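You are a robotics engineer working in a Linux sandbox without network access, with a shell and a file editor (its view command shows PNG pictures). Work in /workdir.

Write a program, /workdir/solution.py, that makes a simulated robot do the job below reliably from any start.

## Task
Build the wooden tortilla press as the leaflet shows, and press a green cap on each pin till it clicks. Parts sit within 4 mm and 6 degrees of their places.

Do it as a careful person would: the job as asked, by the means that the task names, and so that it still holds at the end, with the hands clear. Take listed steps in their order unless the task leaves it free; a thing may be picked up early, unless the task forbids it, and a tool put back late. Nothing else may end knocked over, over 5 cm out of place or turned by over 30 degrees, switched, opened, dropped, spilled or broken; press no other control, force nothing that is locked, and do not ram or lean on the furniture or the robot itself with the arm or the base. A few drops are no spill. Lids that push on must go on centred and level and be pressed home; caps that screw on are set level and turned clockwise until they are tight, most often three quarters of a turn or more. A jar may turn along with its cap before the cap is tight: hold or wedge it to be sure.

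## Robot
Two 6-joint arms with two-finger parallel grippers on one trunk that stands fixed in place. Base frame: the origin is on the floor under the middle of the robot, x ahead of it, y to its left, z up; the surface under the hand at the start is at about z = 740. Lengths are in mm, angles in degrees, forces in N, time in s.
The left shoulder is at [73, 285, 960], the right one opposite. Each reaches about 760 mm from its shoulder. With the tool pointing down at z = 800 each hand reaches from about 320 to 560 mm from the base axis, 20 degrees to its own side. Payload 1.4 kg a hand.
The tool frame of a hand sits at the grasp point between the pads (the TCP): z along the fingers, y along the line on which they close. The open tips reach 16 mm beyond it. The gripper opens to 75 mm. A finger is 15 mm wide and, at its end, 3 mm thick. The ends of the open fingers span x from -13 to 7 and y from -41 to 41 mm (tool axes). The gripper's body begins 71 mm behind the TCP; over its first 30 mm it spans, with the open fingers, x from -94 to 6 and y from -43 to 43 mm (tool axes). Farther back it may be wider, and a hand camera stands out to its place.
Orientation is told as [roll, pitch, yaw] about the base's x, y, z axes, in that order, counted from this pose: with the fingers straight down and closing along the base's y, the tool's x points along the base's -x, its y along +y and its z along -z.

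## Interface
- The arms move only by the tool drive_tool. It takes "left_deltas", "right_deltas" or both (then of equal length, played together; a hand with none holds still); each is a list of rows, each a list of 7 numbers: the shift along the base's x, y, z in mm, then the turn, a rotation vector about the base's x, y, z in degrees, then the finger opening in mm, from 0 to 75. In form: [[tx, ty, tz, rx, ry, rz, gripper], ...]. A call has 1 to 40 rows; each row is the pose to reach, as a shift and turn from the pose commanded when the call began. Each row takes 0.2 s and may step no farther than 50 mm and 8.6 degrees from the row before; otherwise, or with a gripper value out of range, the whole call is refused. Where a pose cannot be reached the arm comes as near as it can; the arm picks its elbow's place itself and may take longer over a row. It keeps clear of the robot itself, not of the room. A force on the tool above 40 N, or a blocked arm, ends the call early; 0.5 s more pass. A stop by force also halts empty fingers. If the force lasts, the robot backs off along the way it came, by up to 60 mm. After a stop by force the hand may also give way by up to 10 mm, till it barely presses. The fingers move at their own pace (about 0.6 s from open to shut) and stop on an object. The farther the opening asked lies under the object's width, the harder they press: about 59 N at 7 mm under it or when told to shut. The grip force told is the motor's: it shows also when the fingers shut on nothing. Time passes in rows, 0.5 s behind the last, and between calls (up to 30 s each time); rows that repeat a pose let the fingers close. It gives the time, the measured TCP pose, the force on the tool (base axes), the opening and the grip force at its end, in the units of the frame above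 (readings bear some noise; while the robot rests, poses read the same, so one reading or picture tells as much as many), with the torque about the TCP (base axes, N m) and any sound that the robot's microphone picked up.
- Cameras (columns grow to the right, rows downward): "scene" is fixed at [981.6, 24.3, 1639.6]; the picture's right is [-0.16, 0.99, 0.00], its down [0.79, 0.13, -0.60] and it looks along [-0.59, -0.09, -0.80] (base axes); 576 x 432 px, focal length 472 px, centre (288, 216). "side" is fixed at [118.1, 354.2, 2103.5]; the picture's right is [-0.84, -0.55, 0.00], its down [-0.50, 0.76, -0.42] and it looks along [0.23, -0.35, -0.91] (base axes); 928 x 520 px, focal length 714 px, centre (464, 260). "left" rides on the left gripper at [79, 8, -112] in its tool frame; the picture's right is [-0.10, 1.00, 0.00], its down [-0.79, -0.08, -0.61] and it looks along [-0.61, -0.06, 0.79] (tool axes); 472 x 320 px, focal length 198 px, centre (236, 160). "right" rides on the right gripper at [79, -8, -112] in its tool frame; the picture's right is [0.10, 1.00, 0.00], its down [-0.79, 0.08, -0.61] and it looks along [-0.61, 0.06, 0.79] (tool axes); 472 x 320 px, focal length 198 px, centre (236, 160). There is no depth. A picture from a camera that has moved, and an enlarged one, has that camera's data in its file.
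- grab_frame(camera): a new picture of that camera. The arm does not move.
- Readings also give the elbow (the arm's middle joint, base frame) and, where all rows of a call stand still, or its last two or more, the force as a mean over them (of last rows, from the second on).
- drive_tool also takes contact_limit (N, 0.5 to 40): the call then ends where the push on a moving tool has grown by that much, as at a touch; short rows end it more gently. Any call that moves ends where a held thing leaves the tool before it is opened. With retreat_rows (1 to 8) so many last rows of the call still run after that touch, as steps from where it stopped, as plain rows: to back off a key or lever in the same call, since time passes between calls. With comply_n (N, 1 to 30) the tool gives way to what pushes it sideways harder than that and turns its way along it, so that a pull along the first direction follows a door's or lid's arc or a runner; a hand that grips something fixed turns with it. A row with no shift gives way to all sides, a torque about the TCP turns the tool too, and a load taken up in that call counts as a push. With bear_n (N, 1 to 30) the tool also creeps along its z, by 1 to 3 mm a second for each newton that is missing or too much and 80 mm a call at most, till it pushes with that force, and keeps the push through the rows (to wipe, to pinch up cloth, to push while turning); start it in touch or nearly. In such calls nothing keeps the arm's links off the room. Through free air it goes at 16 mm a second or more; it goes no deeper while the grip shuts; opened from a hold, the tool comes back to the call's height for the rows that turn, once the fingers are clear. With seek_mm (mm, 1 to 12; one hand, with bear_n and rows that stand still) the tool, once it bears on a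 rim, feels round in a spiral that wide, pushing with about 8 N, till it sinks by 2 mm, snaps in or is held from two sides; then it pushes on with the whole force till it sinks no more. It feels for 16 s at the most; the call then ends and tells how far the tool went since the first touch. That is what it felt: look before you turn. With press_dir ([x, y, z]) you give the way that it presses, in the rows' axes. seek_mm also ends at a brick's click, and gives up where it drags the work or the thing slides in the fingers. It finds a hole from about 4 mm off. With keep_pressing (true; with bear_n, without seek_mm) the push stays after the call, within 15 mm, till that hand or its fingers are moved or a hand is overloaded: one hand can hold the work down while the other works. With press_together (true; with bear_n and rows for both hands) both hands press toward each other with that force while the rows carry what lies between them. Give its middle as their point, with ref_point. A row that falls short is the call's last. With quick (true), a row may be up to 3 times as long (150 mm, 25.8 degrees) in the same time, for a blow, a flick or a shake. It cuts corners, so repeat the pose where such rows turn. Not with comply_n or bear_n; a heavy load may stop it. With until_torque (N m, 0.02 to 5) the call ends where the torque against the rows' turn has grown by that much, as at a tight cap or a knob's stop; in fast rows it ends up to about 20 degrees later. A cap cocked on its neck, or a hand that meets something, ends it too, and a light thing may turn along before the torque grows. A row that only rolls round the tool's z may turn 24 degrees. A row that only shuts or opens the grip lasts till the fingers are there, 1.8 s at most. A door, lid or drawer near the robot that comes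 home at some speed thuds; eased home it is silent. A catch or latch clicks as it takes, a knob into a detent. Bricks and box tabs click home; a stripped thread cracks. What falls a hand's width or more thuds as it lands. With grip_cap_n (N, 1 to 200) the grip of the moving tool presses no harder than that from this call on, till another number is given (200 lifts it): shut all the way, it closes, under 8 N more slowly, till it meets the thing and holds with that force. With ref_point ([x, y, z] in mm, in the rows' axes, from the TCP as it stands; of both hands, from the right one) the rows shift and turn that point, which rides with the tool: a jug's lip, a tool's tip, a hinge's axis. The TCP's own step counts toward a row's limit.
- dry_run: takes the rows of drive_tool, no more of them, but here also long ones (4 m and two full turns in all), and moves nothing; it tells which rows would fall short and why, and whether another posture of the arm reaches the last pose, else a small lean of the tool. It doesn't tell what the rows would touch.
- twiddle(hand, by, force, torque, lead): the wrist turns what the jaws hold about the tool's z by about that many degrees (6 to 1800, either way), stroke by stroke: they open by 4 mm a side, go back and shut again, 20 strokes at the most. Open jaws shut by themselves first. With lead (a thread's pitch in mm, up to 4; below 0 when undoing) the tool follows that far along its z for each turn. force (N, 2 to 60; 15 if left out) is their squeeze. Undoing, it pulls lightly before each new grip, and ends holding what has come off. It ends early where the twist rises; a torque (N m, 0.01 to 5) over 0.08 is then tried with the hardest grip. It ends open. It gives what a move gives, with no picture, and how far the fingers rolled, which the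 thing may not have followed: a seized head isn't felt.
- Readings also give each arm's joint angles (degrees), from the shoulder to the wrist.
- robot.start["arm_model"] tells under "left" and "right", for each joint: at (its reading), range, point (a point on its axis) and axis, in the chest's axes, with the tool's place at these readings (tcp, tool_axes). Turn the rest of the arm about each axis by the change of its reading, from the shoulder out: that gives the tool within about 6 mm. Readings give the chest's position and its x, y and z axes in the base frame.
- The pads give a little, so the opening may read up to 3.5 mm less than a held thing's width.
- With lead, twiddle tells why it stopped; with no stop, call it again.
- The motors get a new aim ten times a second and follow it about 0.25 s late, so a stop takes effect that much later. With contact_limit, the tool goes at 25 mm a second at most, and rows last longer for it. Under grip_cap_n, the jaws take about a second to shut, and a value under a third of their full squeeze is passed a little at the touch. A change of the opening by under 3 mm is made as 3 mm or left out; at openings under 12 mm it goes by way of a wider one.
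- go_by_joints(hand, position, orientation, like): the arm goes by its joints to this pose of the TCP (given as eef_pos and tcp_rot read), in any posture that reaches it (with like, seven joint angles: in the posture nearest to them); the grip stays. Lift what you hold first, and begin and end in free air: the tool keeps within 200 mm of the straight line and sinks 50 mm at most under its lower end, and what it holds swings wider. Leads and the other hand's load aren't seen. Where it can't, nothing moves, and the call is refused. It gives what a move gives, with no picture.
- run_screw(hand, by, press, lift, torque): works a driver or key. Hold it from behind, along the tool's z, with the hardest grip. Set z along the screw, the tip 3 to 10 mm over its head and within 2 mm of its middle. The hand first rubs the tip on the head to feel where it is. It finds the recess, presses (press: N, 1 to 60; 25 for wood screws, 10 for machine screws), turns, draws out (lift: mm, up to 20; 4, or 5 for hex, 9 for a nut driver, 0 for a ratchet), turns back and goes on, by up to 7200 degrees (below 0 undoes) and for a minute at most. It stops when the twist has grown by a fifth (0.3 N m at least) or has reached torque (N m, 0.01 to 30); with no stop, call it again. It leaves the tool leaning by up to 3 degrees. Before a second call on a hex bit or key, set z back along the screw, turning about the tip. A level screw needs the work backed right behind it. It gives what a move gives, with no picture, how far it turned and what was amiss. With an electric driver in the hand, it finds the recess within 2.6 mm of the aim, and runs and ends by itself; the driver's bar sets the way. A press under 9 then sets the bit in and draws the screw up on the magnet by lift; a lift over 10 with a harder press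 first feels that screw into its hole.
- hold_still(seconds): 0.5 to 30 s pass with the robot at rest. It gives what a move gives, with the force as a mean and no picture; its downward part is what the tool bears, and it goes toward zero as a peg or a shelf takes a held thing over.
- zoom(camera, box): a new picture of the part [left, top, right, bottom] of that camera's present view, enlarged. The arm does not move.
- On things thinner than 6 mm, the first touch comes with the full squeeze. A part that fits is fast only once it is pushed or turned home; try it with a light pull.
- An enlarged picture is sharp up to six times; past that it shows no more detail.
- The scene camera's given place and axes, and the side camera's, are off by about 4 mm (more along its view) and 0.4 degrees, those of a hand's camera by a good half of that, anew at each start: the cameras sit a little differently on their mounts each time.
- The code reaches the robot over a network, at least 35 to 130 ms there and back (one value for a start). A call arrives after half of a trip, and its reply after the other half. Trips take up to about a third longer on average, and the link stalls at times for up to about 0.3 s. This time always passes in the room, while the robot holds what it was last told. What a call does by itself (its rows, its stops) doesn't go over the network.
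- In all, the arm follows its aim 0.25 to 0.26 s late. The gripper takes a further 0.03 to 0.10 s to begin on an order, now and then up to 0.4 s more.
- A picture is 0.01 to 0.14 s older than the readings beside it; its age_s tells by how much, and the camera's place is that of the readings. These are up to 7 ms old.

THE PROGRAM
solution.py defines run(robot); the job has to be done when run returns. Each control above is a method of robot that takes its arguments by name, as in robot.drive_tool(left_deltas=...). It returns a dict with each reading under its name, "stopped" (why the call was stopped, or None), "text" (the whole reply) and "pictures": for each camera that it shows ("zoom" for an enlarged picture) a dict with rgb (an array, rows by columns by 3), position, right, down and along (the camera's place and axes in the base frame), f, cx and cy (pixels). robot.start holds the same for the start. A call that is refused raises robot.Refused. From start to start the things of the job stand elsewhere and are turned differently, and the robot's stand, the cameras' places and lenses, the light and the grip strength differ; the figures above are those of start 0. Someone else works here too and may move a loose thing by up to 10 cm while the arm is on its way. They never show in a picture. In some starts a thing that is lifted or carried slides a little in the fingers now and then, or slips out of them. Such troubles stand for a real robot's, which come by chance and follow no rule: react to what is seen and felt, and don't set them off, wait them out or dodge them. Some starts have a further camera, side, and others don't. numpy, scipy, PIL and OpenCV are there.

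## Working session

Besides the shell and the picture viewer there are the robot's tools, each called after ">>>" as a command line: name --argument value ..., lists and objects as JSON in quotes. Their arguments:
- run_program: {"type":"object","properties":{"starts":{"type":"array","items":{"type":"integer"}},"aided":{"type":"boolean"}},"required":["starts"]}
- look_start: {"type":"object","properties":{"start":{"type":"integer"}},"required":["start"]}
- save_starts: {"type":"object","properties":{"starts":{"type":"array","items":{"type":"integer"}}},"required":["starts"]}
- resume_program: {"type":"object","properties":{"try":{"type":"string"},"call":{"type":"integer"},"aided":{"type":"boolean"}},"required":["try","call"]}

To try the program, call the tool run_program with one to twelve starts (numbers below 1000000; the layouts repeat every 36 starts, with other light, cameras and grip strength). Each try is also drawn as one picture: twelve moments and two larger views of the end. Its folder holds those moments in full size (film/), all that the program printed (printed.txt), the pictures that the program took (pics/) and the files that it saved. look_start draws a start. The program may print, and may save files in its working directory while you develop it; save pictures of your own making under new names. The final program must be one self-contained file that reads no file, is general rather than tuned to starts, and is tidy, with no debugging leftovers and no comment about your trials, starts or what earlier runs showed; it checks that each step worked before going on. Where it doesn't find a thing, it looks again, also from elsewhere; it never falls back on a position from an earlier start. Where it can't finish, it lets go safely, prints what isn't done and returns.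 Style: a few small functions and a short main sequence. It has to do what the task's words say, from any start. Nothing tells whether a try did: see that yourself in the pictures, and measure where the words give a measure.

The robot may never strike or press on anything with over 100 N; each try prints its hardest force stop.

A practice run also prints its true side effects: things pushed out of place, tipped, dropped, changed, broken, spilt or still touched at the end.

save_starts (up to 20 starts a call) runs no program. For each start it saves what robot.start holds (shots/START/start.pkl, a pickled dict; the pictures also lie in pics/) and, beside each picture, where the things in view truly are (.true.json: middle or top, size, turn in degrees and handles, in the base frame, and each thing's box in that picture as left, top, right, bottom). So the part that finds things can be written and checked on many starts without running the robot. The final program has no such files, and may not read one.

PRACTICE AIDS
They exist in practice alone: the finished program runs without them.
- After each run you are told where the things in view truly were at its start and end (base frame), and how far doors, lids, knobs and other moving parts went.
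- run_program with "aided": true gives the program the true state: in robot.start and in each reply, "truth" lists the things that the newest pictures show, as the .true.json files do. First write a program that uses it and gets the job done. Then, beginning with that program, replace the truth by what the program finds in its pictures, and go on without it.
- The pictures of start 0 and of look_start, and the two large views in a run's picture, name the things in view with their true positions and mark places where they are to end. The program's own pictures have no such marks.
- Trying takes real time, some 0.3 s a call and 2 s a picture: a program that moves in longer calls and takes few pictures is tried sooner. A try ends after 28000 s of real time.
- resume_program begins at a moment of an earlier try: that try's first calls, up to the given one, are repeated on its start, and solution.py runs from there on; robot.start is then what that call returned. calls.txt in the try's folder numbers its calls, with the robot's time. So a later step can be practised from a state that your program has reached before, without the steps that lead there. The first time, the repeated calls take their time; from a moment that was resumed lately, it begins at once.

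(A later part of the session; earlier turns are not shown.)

```bash
cd /workdir && cat lib/e_rig.py lib/f_motion.py lib/g_look.py
```

```text
# ---------------------------------------------------------------- driving and looking

class Rig:
    """The robot with its two arms, its fixed cameras, and the things that it knows of."""

    def __init__(self, robot):
        self.robot, self.heard, self.setbacks, self.busy = robot, [], 0, None
        self.left, self.right = self.arms = [Arm(name, robot.start) for name in ('left', 'right')]
        self.lenses = robot.start['pictures']
        self.fixed = [Body(name, None, picture_pose(picture), spread(4, 0.4))
                      for name, picture in self.lenses.items() if name not in ('left', 'right')]
        self.stage, self.parts = Part('stage', stage_shape(), DARK, [0 * X]), make_parts()
        self.furniture, self.keep_out, self.laundry = [], [], None

    def other(self, arm):
        return self.left if arm is self.right else self.right

    def holder(self, part):
        return next((arm for arm in self.arms if arm.held is part), None)

    def placed(self):
        return [part for part in self.parts if part.local is not None]

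    def things(self):
        return self.furniture + self.keep_out + [self.stage] + self.placed()

    def obstacles(self, arm):
        return [thing for thing in self.things() if thing is not arm.held] + self.other(arm).solids()

    def clicked(self):
        return any('snap' in line or 'click' in line for line in self.heard)

    def hear(self, reply):
        self.heard += [line for line in reply['text'].splitlines() if line.startswith('heard')]
        if 'heard' in reply['text']: note('TEXT', [l for l in reply['text'].splitlines() if 'heard' in l])
        return reply

    def take(self, reply):
        for arm in self.arms:
            arm.read(reply)
        return self.hear(reply)

    def drive(self, paths, **options):
        """Plays lists of joint aims, one for each arm that is to move."""
        length = max(map(len, paths.values()))
        paths = {arm: np.array([arm.aim, *path] + [path[-1]] * (length - len(path))) for arm, path in paths.items()}
        splits = np.ceil(np.max([stride(arm, path, 46, 8) for arm, path in paths.items()], 0) + 1e-6)
        marks = np.concatenate([k + np.arange(1, n + 1) / n for k, n in enumerate(splits)])
        for first in range(0, len(marks), 40):
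            rows = {}
            for arm, path in paths.items():
                aims = np.array([np.interp(marks[first:first + 40], range(length + 1), joint) for joint in path.T]).T
                start, poses = arm.ideal_tool(arm.aim), arm.ideal_tool(aims)
                rows[arm.name + '_deltas'] = np.c_[poses[:, :3, 3] - start[:3, 3], rotvec(poses @ inv(start)),
                                                   np.full(len(aims), arm.grip)].tolist()
                arm.aim = aims[-1]
            reply = self.take(self.robot.drive_tool(**rows, **options))
            if reply['stopped'] or 'out of reach' in reply['text']:
                note('STOPPED', reply['stopped'], [line for line in reply['text'].split('\n') if not line.startswith(('left_', 'right_', 'chest'))])
                for arm in paths:
                    self.regain(arm, reply)
                raise Setback(reply['stopped'] or 'a move fell short')
        return reply

    def regain(self, arm, reply):
        """After a call that ended early, makes the arm aim at where it is."""
        arm.aim = arm.q
        self.take(self.robot.go_by_joints(hand=arm.name, position=list(reply[arm.name + '_eef_pos']),
                                          orientation=list(reply[arm.name + '_tcp_rot'])))

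    def blockers(self, camera):
        return [body for arm in self.arms for body in arm.solids()[:1 if arm.camera is camera else None]]

    def snap(self, camera, point=None, span=None):
        """A view from the camera; with a span, enlarged to show about that many mm around the point."""
        blockers = self.blockers(camera)
        if span is None:
            return View(self.hear(self.robot.grab_frame(camera=camera.name))['pictures'][camera.name], camera, blockers)
        whole = View(self.lenses[camera.name], camera)
        (pixel,), (depth,) = whole.project(point[None])
        half = whole.size / 2 * np.clip(span * whole.f / depth / whole.size[1], 1 / 6, 1)
        pixel = np.clip(pixel, half, whole.size - half)
        box = np.round(np.r_[pixel - half, pixel + half]).tolist()
        return View(self.hear(self.robot.zoom(camera=camera.name, box=box))['pictures']['zoom'], camera, blockers)


def stride(arm, postures, shift, turn):
    """How many times that shift or turn the tool moves from each posture to the next."""
    poses = arm.ideal_tool(postures)
    moves = gap(poses[:-1], poses[1:])
    return np.maximum(norm(moves[:, :3], axis=1) / shift, norm(moves[:, 3:], axis=1) / turn)


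def steps(arm, start, end, shift=35, turn=7):
    """Postures from start to end, at most that many mm and degrees apart."""
    count = int(8 * stride(arm, np.linspace(start, end, 9), shift, turn).max()) + 1
    return list(np.linspace(start, end, count + 1)[1:])


# ---------------------------------------------------------------- moving

PARKED = np.array([-25, -10, 100, 70, 90, 0.])
STILL, HERE = np.zeros(3), np.eye(4)
TRUNK = Body('trunk', Shape([((-95, -440, 853), (160, 440, 893))] + [((20, y - 40, 893), (100, y + 40, 1000)) for y in (-300, 300)],
                            pitch=999), HERE)


def clearance(movers, obstacles, most=30.0):
    """The least distance between the movers, at each of their many poses, and the obstacles."""
    least = np.full(len(movers[0].local), most)
    for mover in movers:
        skin, middle, half = mover.shape.skin, mover.shape.middle, mover.shape.half
        for body in obstacles:
            local = inv(body.T) @ mover.local
            centres, extents = carry(local, [middle])[:, 0], np.abs(local[:, :3, :3]) @ half
            for low, high in body.shape.boxes:
                near = np.maximum(low - centres - extents, centres - extents - high).max(1) < least
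                if near.any():
                    points = np.float32(local[near, :3, :3]) @ np.float32(skin.T) + np.float32(local[near, :3, 3:])
                    apart = np.maximum(np.float32(low)[:, None] - points, points - np.float32(high)[:, None])
                    least[near] = np.minimum(least[near], apart.max(1).min(1))
    return least


def strain(q):
    """How near postures are to the joints' limits and to a stretched elbow; infinite if too near."""
    room = np.nan_to_num(np.minimum(q - LOWER - (0, 0, 20, 0, 0, 0), UPPER - q))
    return np.where(room.min(-1) > 6, np.exp(np.minimum(6 - room, 0) / 10).sum(-1), np.inf)


def room_from_robot(solids):
    """The room between the hand and the rest of the robot, of which the last centimetres count less."""
    hand, upper_arm, forearm, wrist, camera = solids
    folded = [Body('', body.shape, inv(upper_arm.local) @ body.local) for body in (hand, camera)]
    room = np.minimum(clearance([hand, forearm, wrist, camera], [TRUNK], 42.0),
                      clearance(folded, [Body('', upper_arm.shape, HERE)], 42.0))
    return np.maximum(room - 12, room / 4)


def room_along(rig, arm, postures):
    solids = arm.solids(postures, max(arm.width, arm.grip))
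    load = [Body('load', arm.held.shape, solids[0].local @ arm.grasp())] if arm.held else []
    room = np.minimum(clearance(solids + load, rig.obstacles(arm)), room_from_robot(solids))
    return np.minimum(room, clearance(load, [TRUNK])) if load else room


def route(rig, arm, goal):
    """Joint aims that take the arm to the goal, well clear of everything."""
    ends = np.array([arm.q, goal])
    end_room, end_tools = room_along(rig, arm, ends), arm.true_frames(ends)[-1]
    for attempt in range(500):
        size, chance, care = min(attempt, 60) ** 0.5, attempt > 3, 1 - attempt / 600
        above = arm.solve(moved(end_tools, size * (7 * Z + chance * RANDOM.normal(0, 3, (2, 3)))))
        vias = ends + size * (chance * RANDOM.normal(0, 2, (2, 6)) + (0, -7, 0, 5, 0, 0))
        stops = np.array([arm.q, above[0], *vias, above[1], goal])
        wanted = np.isfinite(strain(stops)) & (attempt > 0) & (RANDOM.random(6) > 0.3 * chance)
        legs = list(itertools.pairwise([arm.q, *stops[1:-1][wanted[1:-1]], goal]))
        path = np.array([q for leg in legs for q in steps(arm, *leg, 15, 4)])
        away = norm((arm.true_frames(path)[-1][:, None] - end_tools)[..., :3, 3], axis=-1)
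        if (room_along(rig, arm, path) >= np.minimum((end_room - 3 + 0.15 * care * away).min(1), 25 * care)).all():
            return [q for leg in legs for q in steps(arm, *leg)]
    raise Setback(f'no free way for the {arm.name} arm')


def travel(rig, arm, goal):
    """Goes round all obstacles to a posture, and eases into it."""
    if np.isnan(goal).any():
        raise Setback(f'out of the {arm.name} arm\'s reach')
    path = np.array([arm.q, *route(rig, arm, goal)])
    last = np.linspace(path[-2], goal, 11)[[5, 8, 9, 10]]
    play(rig, arm, np.vstack([path[1:-1], last]))


def aims_for(arm, postures, force=STILL, tip=HERE):
    """Aims that make the joints pass through the postures in spite of friction and load."""
    ahead = postures[np.minimum(np.arange(len(postures)) + 1, len(postures) - 1)]
    behind = np.vstack([arm.q, arm.q, postures])[:len(postures)]
    lags = arm.lag(postures, np.clip((ahead - behind) / 0.12, -1, 1))
    return np.clip(postures + lags + arm.give(postures, force, tip), LOWER + 3, UPPER - 3)


def play(rig, arm, postures, force=STILL, tip=HERE):
    """Goes through the postures, and learns from the last stretch how far the joints trail."""
    if np.isnan(postures).any():
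        raise Setback(f'out of the {arm.name} arm\'s reach')
    stretch = postures[-1] - np.vstack([arm.q, postures])[-6:][0]
    reply = rig.drive({arm: aims_for(arm, postures, force, tip)})
    arm.drags += 0.25 * np.clip(postures[-1] - arm.q, -0.6, 0.6) * (np.outer((-1, 1), stretch) > 2)
    return reply


def glide(rig, arm, target, tip=HERE, force=STILL, pace=5.0):
    """Moves the tip (a frame riding on the tool) straight to the target, by about pace mm a row."""
    start = arm.tool @ tip
    way = gap(start, target)
    count = int(max(norm(way[:3]), 3 * norm(way[3:])) / pace) + 2
    shares = np.r_[0.02, np.arange(1, count) / (count - 0.6), 1]
    return play(rig, arm, arm.solve(nudge(start, np.outer(shares, way)) @ inv(tip)), force, tip)


def creep(rig, arm, target, tip, within, force=STILL):
    """A short step toward the target, by those of the sticky joints that are likeliest to bring the tip within the bounds."""
    here, within = arm.tool @ tip, np.array(within)
    miss, slopes = gap(here, target) / within, arm.jacobian(arm.true_frames(arm.q), here) / within[:, None]
    used = grid(*[(0, 1)] * 6)[1:]
    changes = np.linalg.pinv(slopes * used[:, None]) @ miss * used
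    scatter = used * JUMP * norm(slopes, axis=0) * np.where(changes * arm.lean < 0, 1.5, 1)
    change = changes[np.argmin(norm(miss - changes @ slopes.T, axis=1) ** 2 + norm(scatter, axis=1) ** 2)]
    way, rest = np.sign(change), arm.q + arm.give(arm.q, STILL, tip)
    lag = np.where(way * (arm.aim - rest - arm.lag(arm.q, way)) > 0, arm.aim - rest, arm.lag(arm.q, way))
    lag = np.clip(lag, arm.lag(arm.q, -1) - 0.6, arm.lag(arm.q, 1) + 0.6)
    aim = np.clip(arm.q + arm.give(arm.q, force, tip) + lag + change, LOWER + 3, UPPER - 3)
    rig.drive({arm: aim - np.outer((0.8, 0.5, 0.25, 0), change)})


def settle(rig, arm, target, tip=HERE, within=(1, 1, 1, 1, 1, 1), tries=7):
    """Creeps up on the target till the tip is within the bounds."""
    for _ in range(tries):
        if (np.abs(gap(arm.tool @ tip, target)) < within).all():
            return True
        creep(rig, arm, target, tip, within)
    return False


def set_grip(rig, arm, opening):
    arm.grip = float(min(opening, 75))
    rig.drive({arm: [arm.aim] * 4})


def park(rig, arm):
    if norm(arm.q - PARKED) > 10:
        travel(rig, arm, PARKED)


def rise(rig, arm):
    if arm.tool[2, 3] < rig.stage.T[2, 3] + 200:
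        travel(rig, arm, arm.q - (0, 20, 0, 0, 0, 0))


# ---------------------------------------------------------------- looking

def take_bearings(rig, views):
    """Places a camera whose pose is still doubtful by the bed and the board."""
    camera, solids = views[0].camera, [rig.stage] + rig.placed()
    start, doubt = camera.local, camera.cov
    swivel(views[0], [rig.stage])
    camera.cov = spread(np.sqrt(np.diag(doubt)[:3]) + 5, 1)
    fit(views[:1], [rig.stage], [camera], solids)
    camera.cov = spread(3, 0.5)
    share, count = agreement(fit(views, [rig.stage], [camera], solids, (0.5, 0.1)), rig.stage)
    if share > 0.55 and count > 100:
        camera.cov = inv(inv(camera.cov) + inv(doubt))
        return True
    camera.local, camera.cov = start, doubt
    return False


def observe(rig, views, parts=()):
    """Fits the cameras and the given parts to the views; returns the agreement for each view and body."""
    cameras = list(dict.fromkeys([view.camera for view in views] + [part.parent for part in parts if part.parent]))
    found = fit(views, [rig.stage, *parts], cameras + list(parts), [rig.stage] + rig.placed())
    for arm in rig.arms:
        if arm.camera in cameras:
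            arm.learn()
    for camera in rig.fixed:
        if camera in cameras:
            camera.cov = camera.cov + spread(0.1, 0.01)
    return found


def sight(rig, camera, points):
    """The share of the points that the camera can see now."""
    view = View(rig.lenses[camera.name], camera)
    solids = [rig.stage] + rig.placed() + rig.blockers(camera)
    return np.mean(view.holds(*view.project(points)) & (first_hit(camera.T[:3, 3], points, solids, 1) > 0.97))


def fixed_views(rig, point, span):
    """Enlarged views of the point from those fixed cameras that see it."""
    around = point + grid((-20, 20), (-20, 20), (10, 30))
    return [rig.snap(camera, point, span) for camera in rig.fixed if sight(rig, camera, around) > 0.4]


def vantage(rig, arm, point, distance, side=Z):
    """The cost and the posture from which the arm's camera sees the point best, from about that side."""
    back = unit(side + RANDOM.normal(0, 0.5, (1500, 3)))
    right = unit(np.cross(back, RANDOM.normal(size=back.shape)))
    eyes = pose(point + back * distance * RANDOM.uniform(0.9, 1.2, (len(back), 1)))
    eyes[:, :3, :3] = np.stack([right, np.cross(right, back), -back], -1)
    postures = arm.solve(eyes @ spin(X, -17) @ inv(arm.mount))
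    costs = strain(postures) + 4 * (1 - back @ unit(side)) + np.nan_to_num(norm(postures - arm.q, axis=1)) / 150
    best = np.argsort(costs)[:min(60, np.isfinite(costs).sum())]
    for k in best[room_along(rig, arm, postures[best]) > 25] if len(best) else ():
        if first_hit(eyes[k, :3, 3], point[None], rig.placed() + rig.other(arm).solids())[0] > 0.85:
            return costs[k], postures[k]
    return np.inf, None


def overview(rig, point, span, distance=340, side=Z, arms=None):
    """Views of the surroundings of a point from the better placed of the arms, fit to keep."""
    offers = [(*vantage(rig, arm, point, distance, side), arm) for arm in arms or rig.arms]
    _, posture, arm = min(offers, key=lambda offer: offer[0])
    if posture is None:
        return []
    try:
        travel(rig, arm, posture)
    except Setback:
        return []
    views = [rig.snap(arm.camera), rig.snap(arm.camera, point, span)]
    if np.diag(arm.camera.cov)[3:].max() < 0.6:
        observe(rig, views)
    elif take_bearings(rig, views):
        arm.learn()
    else:
        return []
    for view in views:
        view.camera = Body(arm.name, None, arm.camera.T, arm.camera.cov)
    return views
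```

```bash
cd /workdir && cat lib/h_find.py lib/i_survey.py lib/m_cap.py
```

```text
# ---------------------------------------------------------------- finding things

WAYS = np.vstack([Z, spin(Z, np.arange(8) * 22.5)[:, :3, 0]])
CONVINCING = 0.57  # the merit from which a find counts
SIDES = Z, Z - X, Z + X, Z - Y, Z + Y
FLIPS = pose(turn=[0 * X, 180 * Z, 180 * Y, 180 * X])


def likeness(colours, hue):
    """How well colours match a hue, which is given by the logarithms of red and of blue over green."""
    logs = np.log(colours + 12)
    return np.exp(-0.5 * sum(((logs[..., k] - logs[..., 1] - mean) / width) ** 2 for k, (mean, width) in zip((0, 2), hue)))


def clue_maps(view, known, hue, blur):
    """For each pixel, how clearly an unexplained edge runs by along each of the WAYS, and how well the hue fits."""
    unexplained = np.ones(view.size[::-1], np.float32)
    for body in known:
        _, pixels, _, normals, _, _ = outline(view, body, visible_edges(view, body, known, 3))
        lines = np.stack([pixels + normals[:, ::-1] * (-k, k) for k in (-2.5, 2.5)], 1)
        cv2.polylines(unexplained, list(np.int32(lines)), False, 0, 3)
    columns, rows = np.meshgrid(*(np.float32(np.arange(n) - c) for n, c in zip(view.size, view.centre)))
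    normals = [(rows * z - view.f * y, view.f * x - columns * z) for x, y, z in (WAYS @ view.camera.T[:3, :3]).tolist()]
    maps = [edges - 0.7 * cv2.blur(edges, (int(12 * blur),) * 2) for edges in edge_maps(view, normals, blur, unexplained)]
    return np.dstack(maps + [likeness(view.image, hue)])


def free_depth(view, pixels, bodies):
    """How far the view reaches at each pixel before it meets one of the bodies."""
    blocks = grid(*(np.arange(2, n + 2, 4) for n in view.size))
    ends = carry(view.camera.T, np.c_[(blocks - view.centre) / view.f, np.ones(len(blocks))])
    depths = first_hit(view.camera.T[:3, 3], ends, bodies + view.blockers, 1).reshape(-1, (view.size[1] + 3) // 4)
    return depths[pixels[:, 0] // 4, pixels[:, 1] // 4]


def evidence(views, known, hue, cells, size):
    """For each cell of space, the mean clues from those views in which nothing hides it."""
    total, count = np.zeros((len(cells), len(WAYS) + 1), np.float32), np.full((len(cells), 1), 0.5, np.float32)
    for view in views:
        pixels, depth = view.project(cells)
        seen = np.flatnonzero(view.holds(pixels, depth, 2))
        pixels = pixels[seen].astype(int)
        clear = depth[seen] < free_depth(view, pixels, known) + 2 * size
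        if clear.any():
            maps = clue_maps(view, known, hue, 0.5 * size * view.f / np.median(depth[seen]))
            total[seen[clear]] += maps[pixels[clear, 1], pixels[clear, 0]]
            count[seen[clear]] += 1
    return total / count


def floor_under(points, bodies):
    """The height of the highest of the bodies at each point's place."""
    floor = np.full(len(points), -np.inf)
    for body in bodies:
        local = carry(inv(body.T), points)[:, :2]
        for low, high in body.shape.boxes:
            inside = ((local > low[:2]) & (local < high[:2])).all(1)
            floor[inside] = np.maximum(floor[inside], body.T[2, 3] + high[2])
    return floor


def sunk(shape, T, bodies, depth):
    return bool(clearance([Body('', shape, T[None])], bodies)[0] < -depth)


def candidates(views, known, thing, rests, places, size, most):
    """The poses, among the resting poses at the places, that the views bear out best."""
    shape = thing.shape
    chosen = np.unique(np.c_[shape.points // (3 * size), shape.edge], axis=0, return_index=True)[1]
    chosen = chosen[::len(chosen) // 70 + 1]
    ways = np.abs(shape.along[chosen] @ rests[:, :3, :3].swapaxes(1, 2) @ WAYS.T).argmax(-1)
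    ways = np.c_[ways, np.full((len(rests), len(shape.core)), len(WAYS))]
    points = np.round(carry(rests, np.vstack([shape.points[chosen], shape.core])) / size).astype(int)
    steps = np.round(places / size).astype(int)
    low, high = steps.min(0) + points.min((0, 1)), steps.max(0) + points.max((0, 1)) + 1
    cells = (np.indices(high - low).reshape(3, -1).T + low) * size
    clues, strides = evidence(views, known, thing.hue, cells, size).T.ravel(), np.cumprod([1, *(high - low)[:0:-1]])[::-1]
    starts, scores = (steps - low) @ strides, []
    for shifts in points @ strides + ways * len(cells):
        edges, hues = (sum(clues[starts + k] for k in some) / len(some) for some in np.split(shifts, [len(chosen)]))
        scores.append(edges * (hues + 0.1))
    scores = np.array(scores)
    found = []
    while len(found) < most and scores.max() > 0:
        rest, place = np.unravel_index(scores.argmax(), scores.shape)
        T = moved(rests[rest], places[place])
        alike = np.sum(np.abs(np.sum(rests * rests[rest], 1)[:, :3]), 1) > 2.85
        scores[np.ix_(alike, np.abs(steps - steps[place]).max(1) <= 2)] = -1
        found += [T] * (not sunk(shape, T, known, 5))
    return found


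def hole_signs(view, body, solids):
    """Up to 1 for each of the body's holes that the view shows; below 0 where it shows a plain face instead."""
    marks, signs = body.shape.points[body.shape.flat], 0
    for side in np.unique(np.sign(marks[:, 0])):
        rim = marks[np.sign(marks[:, 0]) == side]
        points = carry(body.T, np.vstack([rim.mean(0) + size * (rim - rim.mean(0)) for size in (0.45, 1.6)]))
        pixels, depth = view.project(points)
        if view.holds(pixels, depth).all() and (first_hit(view.camera.T[:3, 3], points, solids + view.blockers, 0.3) > 1).all():
            inside, around = np.median(np.log(view.image[tuple(pixels[:, ::-1].astype(int).T)] + 12).reshape(2, -1, 3), 1)
            clearness = np.clip(np.sqrt(np.linalg.eigvalsh(np.cov(pixels.T))[0] + 1e-6) / 2 - 0.4, 0, 1)
            signs += clearness * min(np.abs(inside - around).max() / 0.22 - 0.8, 1)
    return signs


def audition(views, known, part, T, leeway, loose=True):
    """Fits a copy of the part, starting from T; returns how well it does, and the copy."""
    axes = np.kron(np.eye(2), T[:3, :3])
    trial = Body(part.name, part.shape, T, axes.T @ leeway @ axes)
    share, count = agreement(fit(views, [trial], [trial], known + [trial], (1, 0.4, 0.15, 0.05)), trial)
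    merit = share * count / (count + 20) + 0.15 * np.tanh(sum(hole_signs(view, trial, known + [trial]) for view in views))
    core, hues = carry(trial.T, part.shape.core), [0]
    for view in views:
        pixels, depth = view.project(core)
        seen = view.holds(pixels, depth) & (first_hit(view.camera.T[:3, 3], core, known + view.blockers, 1) > 1)
        hues.extend(likeness(view.image[tuple(pixels[seen, ::-1].astype(int).T)], part.hue))
    return merit * min(1, 0.5 + np.mean(hues)) * (not (loose and sunk(part.shape, trial.T, known, 3))), trial


def find(rig, part, views, middle, reach):
    """The likeliest pose of the part within reach of the middle, its merit, and its lead over the part turned round."""
    known, size = [rig.stage] + [other for other in rig.placed() if other is not part], part.grain
    places = middle * (1, 1, 0) + grid(*(np.arange(-r, r, size) for r in reach), [0])
    places[:, 2] = floor_under(places, [rig.stage] + rig.furniture)
    places, trials = places[np.isfinite(places[:, 2])], [(0, Body(part.name, None, pose(middle)))]
    trials += [audition(views, known, part, T, spread(4, 4), loose=False) for T in part.hunches]
    for rests, leeway in ((part.rests, spread((size, size, 2), (2, 2, 8))), (part.leans, spread(6, 8))):
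        turned = (spin(Z, np.arange(0, 360, part.yaw_step))[:, None] @ rests).reshape(-1, 4, 4)
        if len(places) and (rests is part.rests or best_of(trials)[0] < CONVINCING):
            guesses = candidates(views, known, part, turned, places, size, part.guesses)
            trials += [audition(views, known, part, T, leeway) for T in guesses]
            trials += [audition(views, known, part, best_of(trials)[1].T @ flip, leeway) for flip in FLIPS]
    merit, best = best_of(trials)
    rivals = [m for m, t in trials[-len(FLIPS):] if norm(carry(t.T - best.T, part.shape.hole)) > 10]
    note(part.name, np.array([t[0] for t in trials]), max(rivals, default=0))
    return best, merit, merit - max(rivals, default=0)


def best_of(trials):
    return max(trials, key=lambda trial: trial[0])


def locate(rig, part, middle, reach, views=(), sides=SIDES):
    """Looks for the part, in the views and then from one side after the other, till it is found."""
    views, focus, span = list(views), middle, 2 * min(*reach, 170) + 2 * part.shape.half.max()
    for side in [None] * bool(views) + list(sides):
        if side is not None:
            views += overview(rig, focus, span, max(200, 0.9 * span), side) + fixed_views(rig, focus, span)
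        best, merit, lead = find(rig, part, views, middle, reach)
        if merit > CONVINCING:
            part.local, part.cov, part.unsure = best.local, best.cov, lead < 0.11 or merit < 0.7
            return
        if merit > 0.4:
            focus = best.T[:3, 3]


def make_sure(rig, part):
    """Looks at a part from close by, and for its hole from either end, till it is clear how it lies."""
    views, part.hunches = [], [part.T]
    for T in part.T @ FLIPS:
        hole = carry(T, part.shape.hole)[0]
        views += overview(rig, hole, 130, 200, 1.1 * Z - T[:3, 0]) + fixed_views(rig, hole, 130)
        best, merit, lead = find(rig, part, views, part.T[:3, 3], (16, 16))
        if merit > CONVINCING and lead > 0.09:
            break
    part.local, part.cov, part.unsure = best.local if merit > CONVINCING else None, best.cov, False


def remeasure(rig, arm, part, doubt, point=None, hosts=()):
    """Measures the part anew from close by, with the parts that are to take it; tells whether it was there."""
    span, point = (60 + 2 * part.shape.half.max(), part.T[:3, 3]) if point is None else (110, point)
    views = [rig.snap(arm.camera), rig.snap(arm.camera, point, span)] + fixed_views(rig, point, span)
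    before, part.cov = part.local, part.cov + doubt
    for host in hosts:
        host.cov = host.cov + spread(0.3, 0.4)
    share, count = agreement(observe(rig, views, [part, *hosts]), part)
    note('  confirm', part.name, share, count, gap(before, part.local), np.sqrt(np.diag(part.cov)))
    if share < 0.72:
        trials = [(share, part.local)]
        while len(trials) < (12 if best_of(trials)[0] > 0.76 else 60):
            step = RANDOM.multivariate_normal(np.zeros(6), (4 + len(trials) / 6) * doubt)
            part.local, part.cov = nudge(before, step), 3 * doubt
            share, count = agreement(fit(views, [part], [part], [rig.stage] + rig.placed()), part)
            trials.append((share * (count > 25), part.local))
        part.local, part.cov = best_of(trials)[1], doubt
        share, count = agreement(observe(rig, views, [part, *hosts]), part)
        note('  again', part.name, share, count, gap(before, part.local), np.array([t[0] for t in trials]))
    if share < 0.6 or count < 25:
        part.local, part.cov = before, doubt
    return part.local is not before


def confirm(rig, arm, part, *details):
    if not remeasure(rig, arm, part, *details):
        raise Setback(f'the {part.name} is not where it should be')


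TABLE = (-260, -900, -100), (600, 500, -12)
LAUNDRY = ((-200, -700, -12), (22, -478, 32)), ((100, -700, -12), (280, -475, 42))
KEEP_OUT = ((-260, -700, 0), (200, 450, 105)), ((130, -400, 0), (500, 400, 140)), ((220, -400, 0), (500, 400, 260))


def find_stage(rig):
    """Finds the board and the bed with the fixed cameras, and places these cameras by them."""
    places, yaws = grid(np.arange(300, 700, 6), np.arange(-400, 400, 6), [752]), spin(Z, np.arange(-8, 9, 1.5))
    for swing in (0, -35, 20):
        rig.drive({arm: steps(arm, arm.aim, PARKED + (swing, 0, 0, 0, 0, 0)) for arm in rig.arms})
        views, trials = [rig.snap(camera) for camera in rig.fixed], []
        for view in views:
            for T in candidates([view], [], rig.stage, yaws, places, 6, 3):
                trial = Body('stage', rig.stage.shape, T, spread((6, 6, 3), (0.4, 0.4, 1)))
                share, count = agreement(fit([view], [trial], [trial]), trial)
                trials.append(((share - 0.45) * count, pose([*trial.T[:2, 3], 752], rotvec(trial.T) * Z)))
        merit, rig.stage.local = best_of(trials)
        if merit > 30:
            middle = rig.stage.T[:3, 3]
            rig.fixed = [v.camera for v in views if take_bearings(rig, [v, rig.snap(v.camera, middle, 400)])]
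            _, rig.laundry = rig.furniture = [Body('', Shape(boxes, pitch=999), rig.stage.T) for boxes in ([TABLE], LAUNDRY)]
            return
    raise Setback('the press bed is not to be seen')


def survey(rig):
    """Views of the whole work place."""
    spots = carry(rig.stage.T, [(-60, -250, 0), (-60, 0, 0), (-60, 250, 0)])
    views = [rig.snap(camera, spot, 520) for camera in rig.fixed for spot in spots]
    for arm, spots in ((rig.right, [(0, -100), (-130, -130), (-130, -370), (100, -400), (120, -150)]),
                       (rig.left, [(0, 60), (-140, 120), (0, 290), (130, 60)])):
        for x, y in spots:
            views += overview(rig, carry(rig.stage.T, [(x, y, 20)])[0], 250, arms=[arm])
        park(rig, arm)
    return views


def find_parts(rig):
    """Finds the parts whose places are not known, keeping high above them, then settles which way round they lie."""
    def missing():
        return [part for part in rig.parts if part.local is None]

    views, rig.keep_out = [], [Body('anything', Shape(KEEP_OUT, pitch=999), rig.stage.T)]
    try:
        for part in missing():
            if part.hunches:
                locate(rig, part, part.hunches[0][:3, 3], (140, 140), sides=SIDES[:3])
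        for sides in ((), SIDES[:1], SIDES[1:]):
            views += survey(rig) if missing() else []
            for part in missing():
                middle, reach = ((260, 0, 0), (100, 250)) if part.name == 'leaflet' else ((0, -50, 0), (240, 480))
                locate(rig, part, carry(rig.stage.T, [middle])[0], reach, views, sides)
    finally:
        rig.keep_out = []
    for part in rig.placed():
        if part.unsure and not missing():
            make_sure(rig, part)
    if missing():
        raise Setback(f'the {missing()[0].name} is not to be found')


# ---------------------------------------------------------------- the caps

def brace(rig, job, pin):
    """Takes the job's pin by its head from the front, and slides it home; returns the arm, and the pin's pose in it."""
    arm = rig.arms[job.place[1] > 0]
    ways = grips(Y, X, 20, [-44 * X], range(-50, 51, 10), 12) + grips(Y, -Z, 20, [-41 * X], range(-40, 41, 10), 5)
    way, holds = rig.stage.T[:3, 0], np.array([grip for grip, _, _ in all_round(ways, X, 10)])
    tools = pin.T @ holds
    costs = push_costs(arm, tools, pin.T[:3, 3], HARDEST_PUSH * way) + strain(arm.solve(tools)) + strain(arm.solve(tools @ BACK))
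    for k in np.argsort(costs)[:np.isfinite(costs).sum()]:
        solids = arm.solids(arm.solve(np.array([tools[k], tools[k] @ BACK])), opening(20))
        if crowding(rig, arm, pin, tools[k], 20, STILL) < 0.7 + 0.3 * rig.setbacks and clearance(solids, rig.other(arm).solids()).min() > 25:
            break
    else:
        raise Setback('no way to back the pin')
    arm.grip = opening(20)
    note('brace', arm.name, costs[k], tools[k][:3, 2], tools[k][:3, 1], arm.solve(tools[k]))
    travel(rig, arm, arm.solve(tools[k] @ BACK))
    confirm(rig, arm, pin, spread(1.5, 1.5))
    glide(rig, arm, pin.T @ holds[k] @ pose(-18 * Z))
    settle(rig, arm, pin.T @ holds[k] @ pose(-18 * Z), within=(1.5, 1.5, 2, 2, 2, 2))
    glide(rig, arm, pin.T @ holds[k], pace=3)
    settle(rig, arm, pin.T @ holds[k], within=(1.5, 1, 1.5, 2, 2, 2))
    set_grip(rig, arm, 0)
    note('  width', arm.width, gap(pin.T @ holds[k], arm.tool))
    if abs(arm.width - 20) > 4:
        raise Setback('the fingers missed the head of the pin')
    tip = inv(arm.tool) @ pin.T
    glide(rig, arm, moved(pin.T, way * (3 + job.left(rig, pin.T))), tip, pace=2)
    pin.local = arm.tool @ tip
    return arm, tip


def press(fitting, other, backing):
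    """Gives cap and pin ever harder pushes against each other till the cap clicks, and eases off again."""
    rig, arm, backed = fitting.rig, fitting.arm, other.solve(other.tool)

    def push(forces):
        q, forces = arm.solve(fitting.goal(fitting.left()) @ inv(fitting.tip())), np.reshape(forces, (-1, 1))
        paths = {arm: q + arm.give(q, forces * fitting.way, fitting.tip()),
                 other: backed + other.give(backed, -1.05 * forces * fitting.way, backing)}
        reply = rig.drive({hand: np.clip(path, LOWER + 3, UPPER - 3) for hand, path in paths.items()})
        note('    push', forces.max(), gap(fitting.goal(0), arm.tool @ fitting.tip()), reply[arm.name + '_force'], reply[other.name + '_force'], rig.clicked())

    for force in range(4, HARDEST_PUSH + 5, 2):
        push(np.interp((1, 2, 3, 4, 4, 4, 4, 3, 2, 1, 0), (0, 4), (min(force, 8), force)))
        if rig.clicked():
            break
    push((6, 4, 2, 0))
```

```bash
cd /workdir && cat lib/j_plan.py devlog.py xe.py
```

```text
# ---------------------------------------------------------------- planning

BACK = pose(-45 * Z)  # where the tool stands before it takes hold and after it lets go
LIFT = 45 * Z
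HARDEST_PUSH = 28
SLACK = 13  # by which the fingers open wider than what they take
# tool poses that point away from the shoulder, with a corner of the fingertips at the origin
POKES = spin(Z, np.array([0, 0, 180])) @ spin(Y, np.array([142, 134, 212])) @ pose([(-7, 0, -16), (-7, 0, -16), (7, 0, -16)])


@dataclasses.dataclass
class Move:
    """A part is taken with a grip and brought to a pose, which is its seat or a place to change hands.

    With a skew the hand comes turned by that angle, and the closing fingers swing the part round.
    """
    cost: float
    part: Part
    arm: Arm
    grip: np.ndarray
    width: float
    skew: float
    target: np.ndarray
    final: bool


def swung(poses, centres, angle):
    """The pose(s) turned about the vertical through the centre(s)."""
    return pose(centres) @ spin(Z, angle) @ pose(-centres) @ poses


def skewed(tools, angle):
    return swung(tools, (tools @ PINCH)[..., :3, 3], angle)


def opening(width, skew=0):
    return float(min(75, width + SLACK + 0.85 * abs(skew)))


def reach_costs(rig, tools, floors, ways_out):
    """For each pose of a part, each arm and each grip: how hard it is to hold it there, to come and to go."""
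    corners = np.vstack([grid(*box.T) for box in gripper_shape(40).boxes])
    possible = (tools[..., 2, :3] @ corners.T).min(-1) + tools[..., 2, 3] > floors[:, None]
    costs = np.full((len(tools), 2, tools.shape[1]), np.inf)
    for side, arm in enumerate(rig.arms):
        stages = tools, tools @ BACK, moved(tools, ways_out[:, None])
        costs[:, side][possible] = sum(strain(arm.solve(T[possible])) for T in stages) / 2
    return costs


def push_costs(arm, tools, point, force):
    """How far the soft joints must aim beyond each tool pose to push with the force at the point; infinite if too far."""
    q, costs = arm.solve(tools), np.full(tools.shape[:-2], np.inf)
    reached = np.isfinite(strain(q))
    if reached.any():
        aims = q[reached] + arm.give(q[reached], force, inv(tools[reached]) @ pose(point))
        possible = np.minimum(aims - LOWER - (0, 0, 15, 0, 0, 0), UPPER - aims).min(-1) > 3
        costs[reached] = np.where(possible, norm((arm.ideal_tool(aims) - tools[reached])[:, :3, 3], axis=1) / 50, np.inf)
    return costs


def crowding(rig, arm, part, tool, width, way_out, skew=0):
    """A cost that rises as the room for the arm runs out when it holds the part with the tool at that pose."""
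    things = [thing for thing in rig.things() if thing is not part]
    shut = arm.solids(arm.solve(moved(tool, np.outer((0, 0.2, 0.5, 1), way_out))), width)
    wide = arm.solids(arm.solve(np.array([tool, tool @ pose(-20 * Z), tool @ BACK])), opening(width, skew))
    room = min(np.minimum(clearance(solids, things), room_from_robot(solids)).min() for solids in (shut, wide))
    if skew:
        room = min(room, clearance(wide, [part]).min() - 1)
        if not lies_free(rig, part, swung(part.T, (tool @ PINCH)[:3, 3], skew)):
            return np.inf
    return 1.5 / (room + 1) if room > -0.3 else np.inf


def lies_free(rig, part, T):
    return not sunk(part.shape, T, [rig.stage] + [other for other in rig.placed() if other is not part], 3)


def resting_places(rig, part, turns, count):
    """Poses in which the part can be put down on the board or the bed, clear of the rest."""
    holder, draw = rig.holder(part), np.random.default_rng(rig.setbacks)
    upside = -holder.grasp()[2, :3] if holder else part.T[2, :3]
    rests = [max(rest @ turns, key=lambda T: T[2, :3] @ upside) for rest in part.rests]
    places = carry(rig.stage.T, draw.uniform((-190, -370, 0), (70, 370, 0), (4000, 3)))
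    places[:, 2] = floor_under(places, [rig.stage])
    poses = pose(places, np.outer(draw.uniform(0, 360, 4000), Z)) @ draw.choice(rests, 4000)
    feet = carry(poses, part.shape.middle + part.shape.half * grid(*[(-0.7, 0.7)] * 3))
    poses = poses[(np.abs(floor_under(feet.reshape(-1, 3), [rig.stage]).reshape(-1, 8) - places[:, 2:]) < 1).all(1)]
    poses = poses[clearance([Body('', part.shape, moved(poses, 6 * Z))], [rig.stage]) > 5]
    return poses[clearance([Body('', part.shape, poses)], [p for p in rig.placed() if p is not part]) > 12][:count]


def cheapest_chain(costs, seats):
    """The cheapest list of (pose, arm, grip) from the first pose to a seat, by way of the other poses."""
    onward = np.where(seats, 0, np.inf)
    for _ in range(3):
        carried = (costs + onward[:, None, None]).min(0)
        onward = np.where(seats, 0, 3 + (costs + carried).min((1, 2)))
        onward[0] = np.inf
    carried, chain, at = (costs + onward[:, None, None]).min(0), [], 0
    while not seats[at] and np.isfinite((costs[at] + carried).min()) and len(chain) < 8:
        side, grip = np.unravel_index((costs[at] + carried).argmin(), carried.shape)
        chain += [(at, side, grip), (at := (costs[:, side, grip] + onward).argmin(), side, grip)]
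    return chain if seats[at] else []


def plan(rig, part, job, stopovers, skew):
    """The first move of the cheapest way to bring the part to its seat, with so many places to change hands at."""
    holder, seats = rig.holder(part), job.seats(rig)
    grips, widths = part.grips, part.widths
    extras = part.costs + np.random.default_rng(rig.setbacks).uniform(0, 0.4 * rig.setbacks, len(grips))
    if holder:
        grips, widths, extras = np.r_[grips, [inv(holder.grasp()) @ pose(-2.5 * Z)]], np.r_[widths, holder.width], np.r_[extras, 0]
    poses = np.concatenate([[part.T], seats, resting_places(rig, part, job.turns, stopovers)])
    is_seat = np.isin(np.arange(len(poses)) - 1, range(len(seats)))
    tools, floors = poses[:, None] @ grips, floor_under(poses[:, :3, 3], [rig.stage] + rig.furniture)
    ways_out = np.where(is_seat[:, None], job.way_out(rig, poses), LIFT)
    tools[0], floors[0], ways_out[0] = skewed(tools[0], skew), -np.inf, job.lift(rig, part)
    costs, checked = reach_costs(rig, tools, floors, ways_out) + extras / 2 + 0.5, set()
    costs[is_seat] += job.left(rig, seats)[:, None, None] / 7
    if job.name == 'cap':
        side = int(job.place[1] < 0)
        costs[is_seat, side] += push_costs(rig.arms[side], tools[is_seat], seats[0, :3, 3], HARDEST_PUSH * job.way)
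        costs[is_seat, 1 - side] = np.inf
    if holder:
        checked.add(start := (0, rig.arms.index(holder), len(grips) - 1))
        costs[0], costs[start] = np.inf, 0
    while len(checked) < 800 and (chain := cheapest_chain(costs, is_seat)):
        if checked.issuperset(chain):
            at, side, grip = chain[1]
            cost = sum(costs[link] + 1.5 for link in chain) + abs(skew) / 8
            note('plan', part.name, cost, skew, [(int(a), int(s), int(g)) for a, s, g in chain], len(checked))
            return Move(cost, part, rig.arms[side], grips[grip], widths[grip], skew, poses[at], is_seat[at])
        for at, side, grip in set(chain) - checked:
            costs[at, side, grip] += crowding(rig, rig.arms[side], part, tools[at, grip], widths[grip], ways_out[at],
                                              skew * (at == 0)) - 0.5
        checked.update(chain)
    return None


def best_move(rig, parts, job):
    """The cheapest first move for any of the parts: direct if that is easy, with a skew if nothing else will do."""
    for stopovers, skews in ((0, [0]), (300, [0]), (300, [-15, 15, -25, 25]), (300, [-35, 35, -43, 43])):
        moves = [move for part in parts for skew in skews if (move := plan(rig, part, job, stopovers, skew))]
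        best = min(moves, key=lambda move: move.cost, default=None)
        if best and (stopovers or best.cost < 7 + 2 * abs(job.way[0])):
            return best
    return None


def best_drag(rig, posts, job):
    """For posts that no grip can take: the arm, the post, the tool's pose in its hole, and the shift that helps most."""
    offers = []
    for arm, post, heading, length in itertools.product(rig.arms, posts, np.arange(0, 360, 30), (30, 50)):
        start, shift = post.T, length * spin(Z, heading)[:3, 0]
        hole = carry(start, post.shape.hole)[0] + 7 * Z
        x, y, _ = hole - arm.stand[:3, 3]
        tools = pose(hole, np.arctan2(y, x) / RAD * Z) @ POKES
        tools = [T for T in tools if np.isfinite(strain(arm.solve(np.array([T, moved(T, shift), T @ BACK])))).all()
                 and crowding(rig, arm, post, T, 0, shift) < np.inf]
        if tools and abs(start[2, 0]) > 0.8 and lies_free(rig, post, moved(start, shift)):
            post.local = moved(start, shift)
            move = best_move(rig, [post], job)
            offers.append((-move.cost if move else RANDOM.random() - 99, arm, post, inv(start) @ tools[0], shift))
            post.local = start
    if not offers:
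        raise Setback(f'no way to take the {job.name}')
    return best_of(offers)[1:]


import pickle as _pickle,sys as _sys,types as _types,os as _os,copy as _copy
class _Logged:
    def __init__(s,r):
        s._r=r;s.start=r.start;s.Refused=r.Refused;s._f=open('log.pkl','wb');_pickle.dump(s._pack(r.start),s._f);s.calls=0
    def _pack(s,d):
        d=dict(d)
        if d.get('pictures'): d['pictures']={k:dict(p,rgb=None) for k,p in d['pictures'].items()}
        return d
    def __getattr__(s,n):
        def call(**k):
            s.calls+=1;_calls[0]=s.calls
            try: r=getattr(s._r,n)(**k)
            except s._r.Refused as e:
                _pickle.dump((n,k,str(e)),s._f);s._f.flush();raise
            _pickle.dump((n,k,s._pack(r)),s._f);s._f.flush();return r
        return call
_notes=[None];_calls=[0]
def note(*a):
    if _notes[0] is None: _notes[0]=open(globals().get('NOTES','notes.txt'),'w')
    with np.printoptions(precision=1,suppress=True,linewidth=250): print(_calls[0],*[round(float(x),2) if isinstance(x,(float,np.floating)) else x for x in a],file=_notes[0],flush=True)
_G=globals()
class _P(_pickle.Pickler):
    def persistent_id(s,o):
        if isinstance(o,type) and _G.get(o.__name__) is o and o.__name__ in('Rig','Arm','Body','Part','Shape','Job','View'): return o.__name__
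        if isinstance(o,_Logged) or type(o).__name__=='Replay': return 'None'
    def reducer_override(s,o):
        if type(o).__name__ in('Rig','Arm','Body','Part','Shape','Job','View'): return object.__new__,(type(o),),o.__dict__
        return NotImplemented
class _U(_pickle.Unpickler):
    def persistent_load(s,n): return _G.get(n)
def _key(r): return '%.1f_%.1f_%.1f'%(r['time'],r['left_eef_pos'][0],r['right_eef_pos'][0])
def checkpoint(rig,tag):
    if type(rig.robot).__name__=='Replay': rig.robot.hold_still(seconds=.5);return
    r=rig.robot.hold_still(seconds=.5);rig.calls=rig.robot.calls
    lenses=rig.lenses;rig.lenses={k:dict(p,rgb=np.zeros(p['rgb'].shape,np.uint8)[:,:,:1]) for k,p in lenses.items()}
    import gzip
    with gzip.open(f'ck_{_key(r)}.pkl','wb') as f: _P(f).dump(rig)
    rig.lenses=lenses;note('CHECKPOINT',tag,r['time'])
def resume(robot):
    import glob,gzip
    if robot.start['time']<.3: return None
    rig=_U(gzip.open(min(sorted(glob.glob('/workdir/runs/*/ck_*.pkl'))[::-1],key=lambda f:np.abs(np.array(f.split('ck_')[1][:-4].split('_'),float)-np.array(_key(robot.start).split('_'),float))@(5,1,1)))).load();rig.robot=robot;robot.calls=_calls[0]=rig.calls
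    for p,q in zip(rig.parts,make_parts()): p.__dict__.update({k:v for k,v in q.__dict__.items() if k not in('local','cov','parent','hunches','unsure','fitted')})
    for p in rig.parts: p.__dict__.setdefault('unsure',False);p.__dict__.setdefault('hunches',[]);p.__dict__.setdefault('fitted',any(j.part is p for j in rig.jobs))
    rig.__dict__.setdefault('keep_out',[])
    _,rig.laundry=rig.furniture=[Body('',Shape(b,pitch=999),rig.stage.T) for b in([TABLE],LAUNDRY)]
    jobs=leaflet_steps()
    for j,o in zip(jobs,rig.jobs): j.part=o.part
    rig.jobs=jobs
    return rig
_run=run
def run(robot): _run(robot if type(robot).__name__=='Replay' else _Logged(robot))
def run(robot):
    rig=resume(robot)
    try:
        if rig is None:
            rig=Rig(robot);rig.jobs=leaflet_steps();find_stage(rig)
        while job:=next_job(rig,rig.jobs):
            complete(rig,job);checkpoint(rig,job.name)
    except (Setback,robot.Refused) as e: print('GAVE UP',e);note('GAVE UP',e)
    stand_clear(rig,([j for j in rig.jobs if not j.part] or rig.jobs)[0]);note('END')
```

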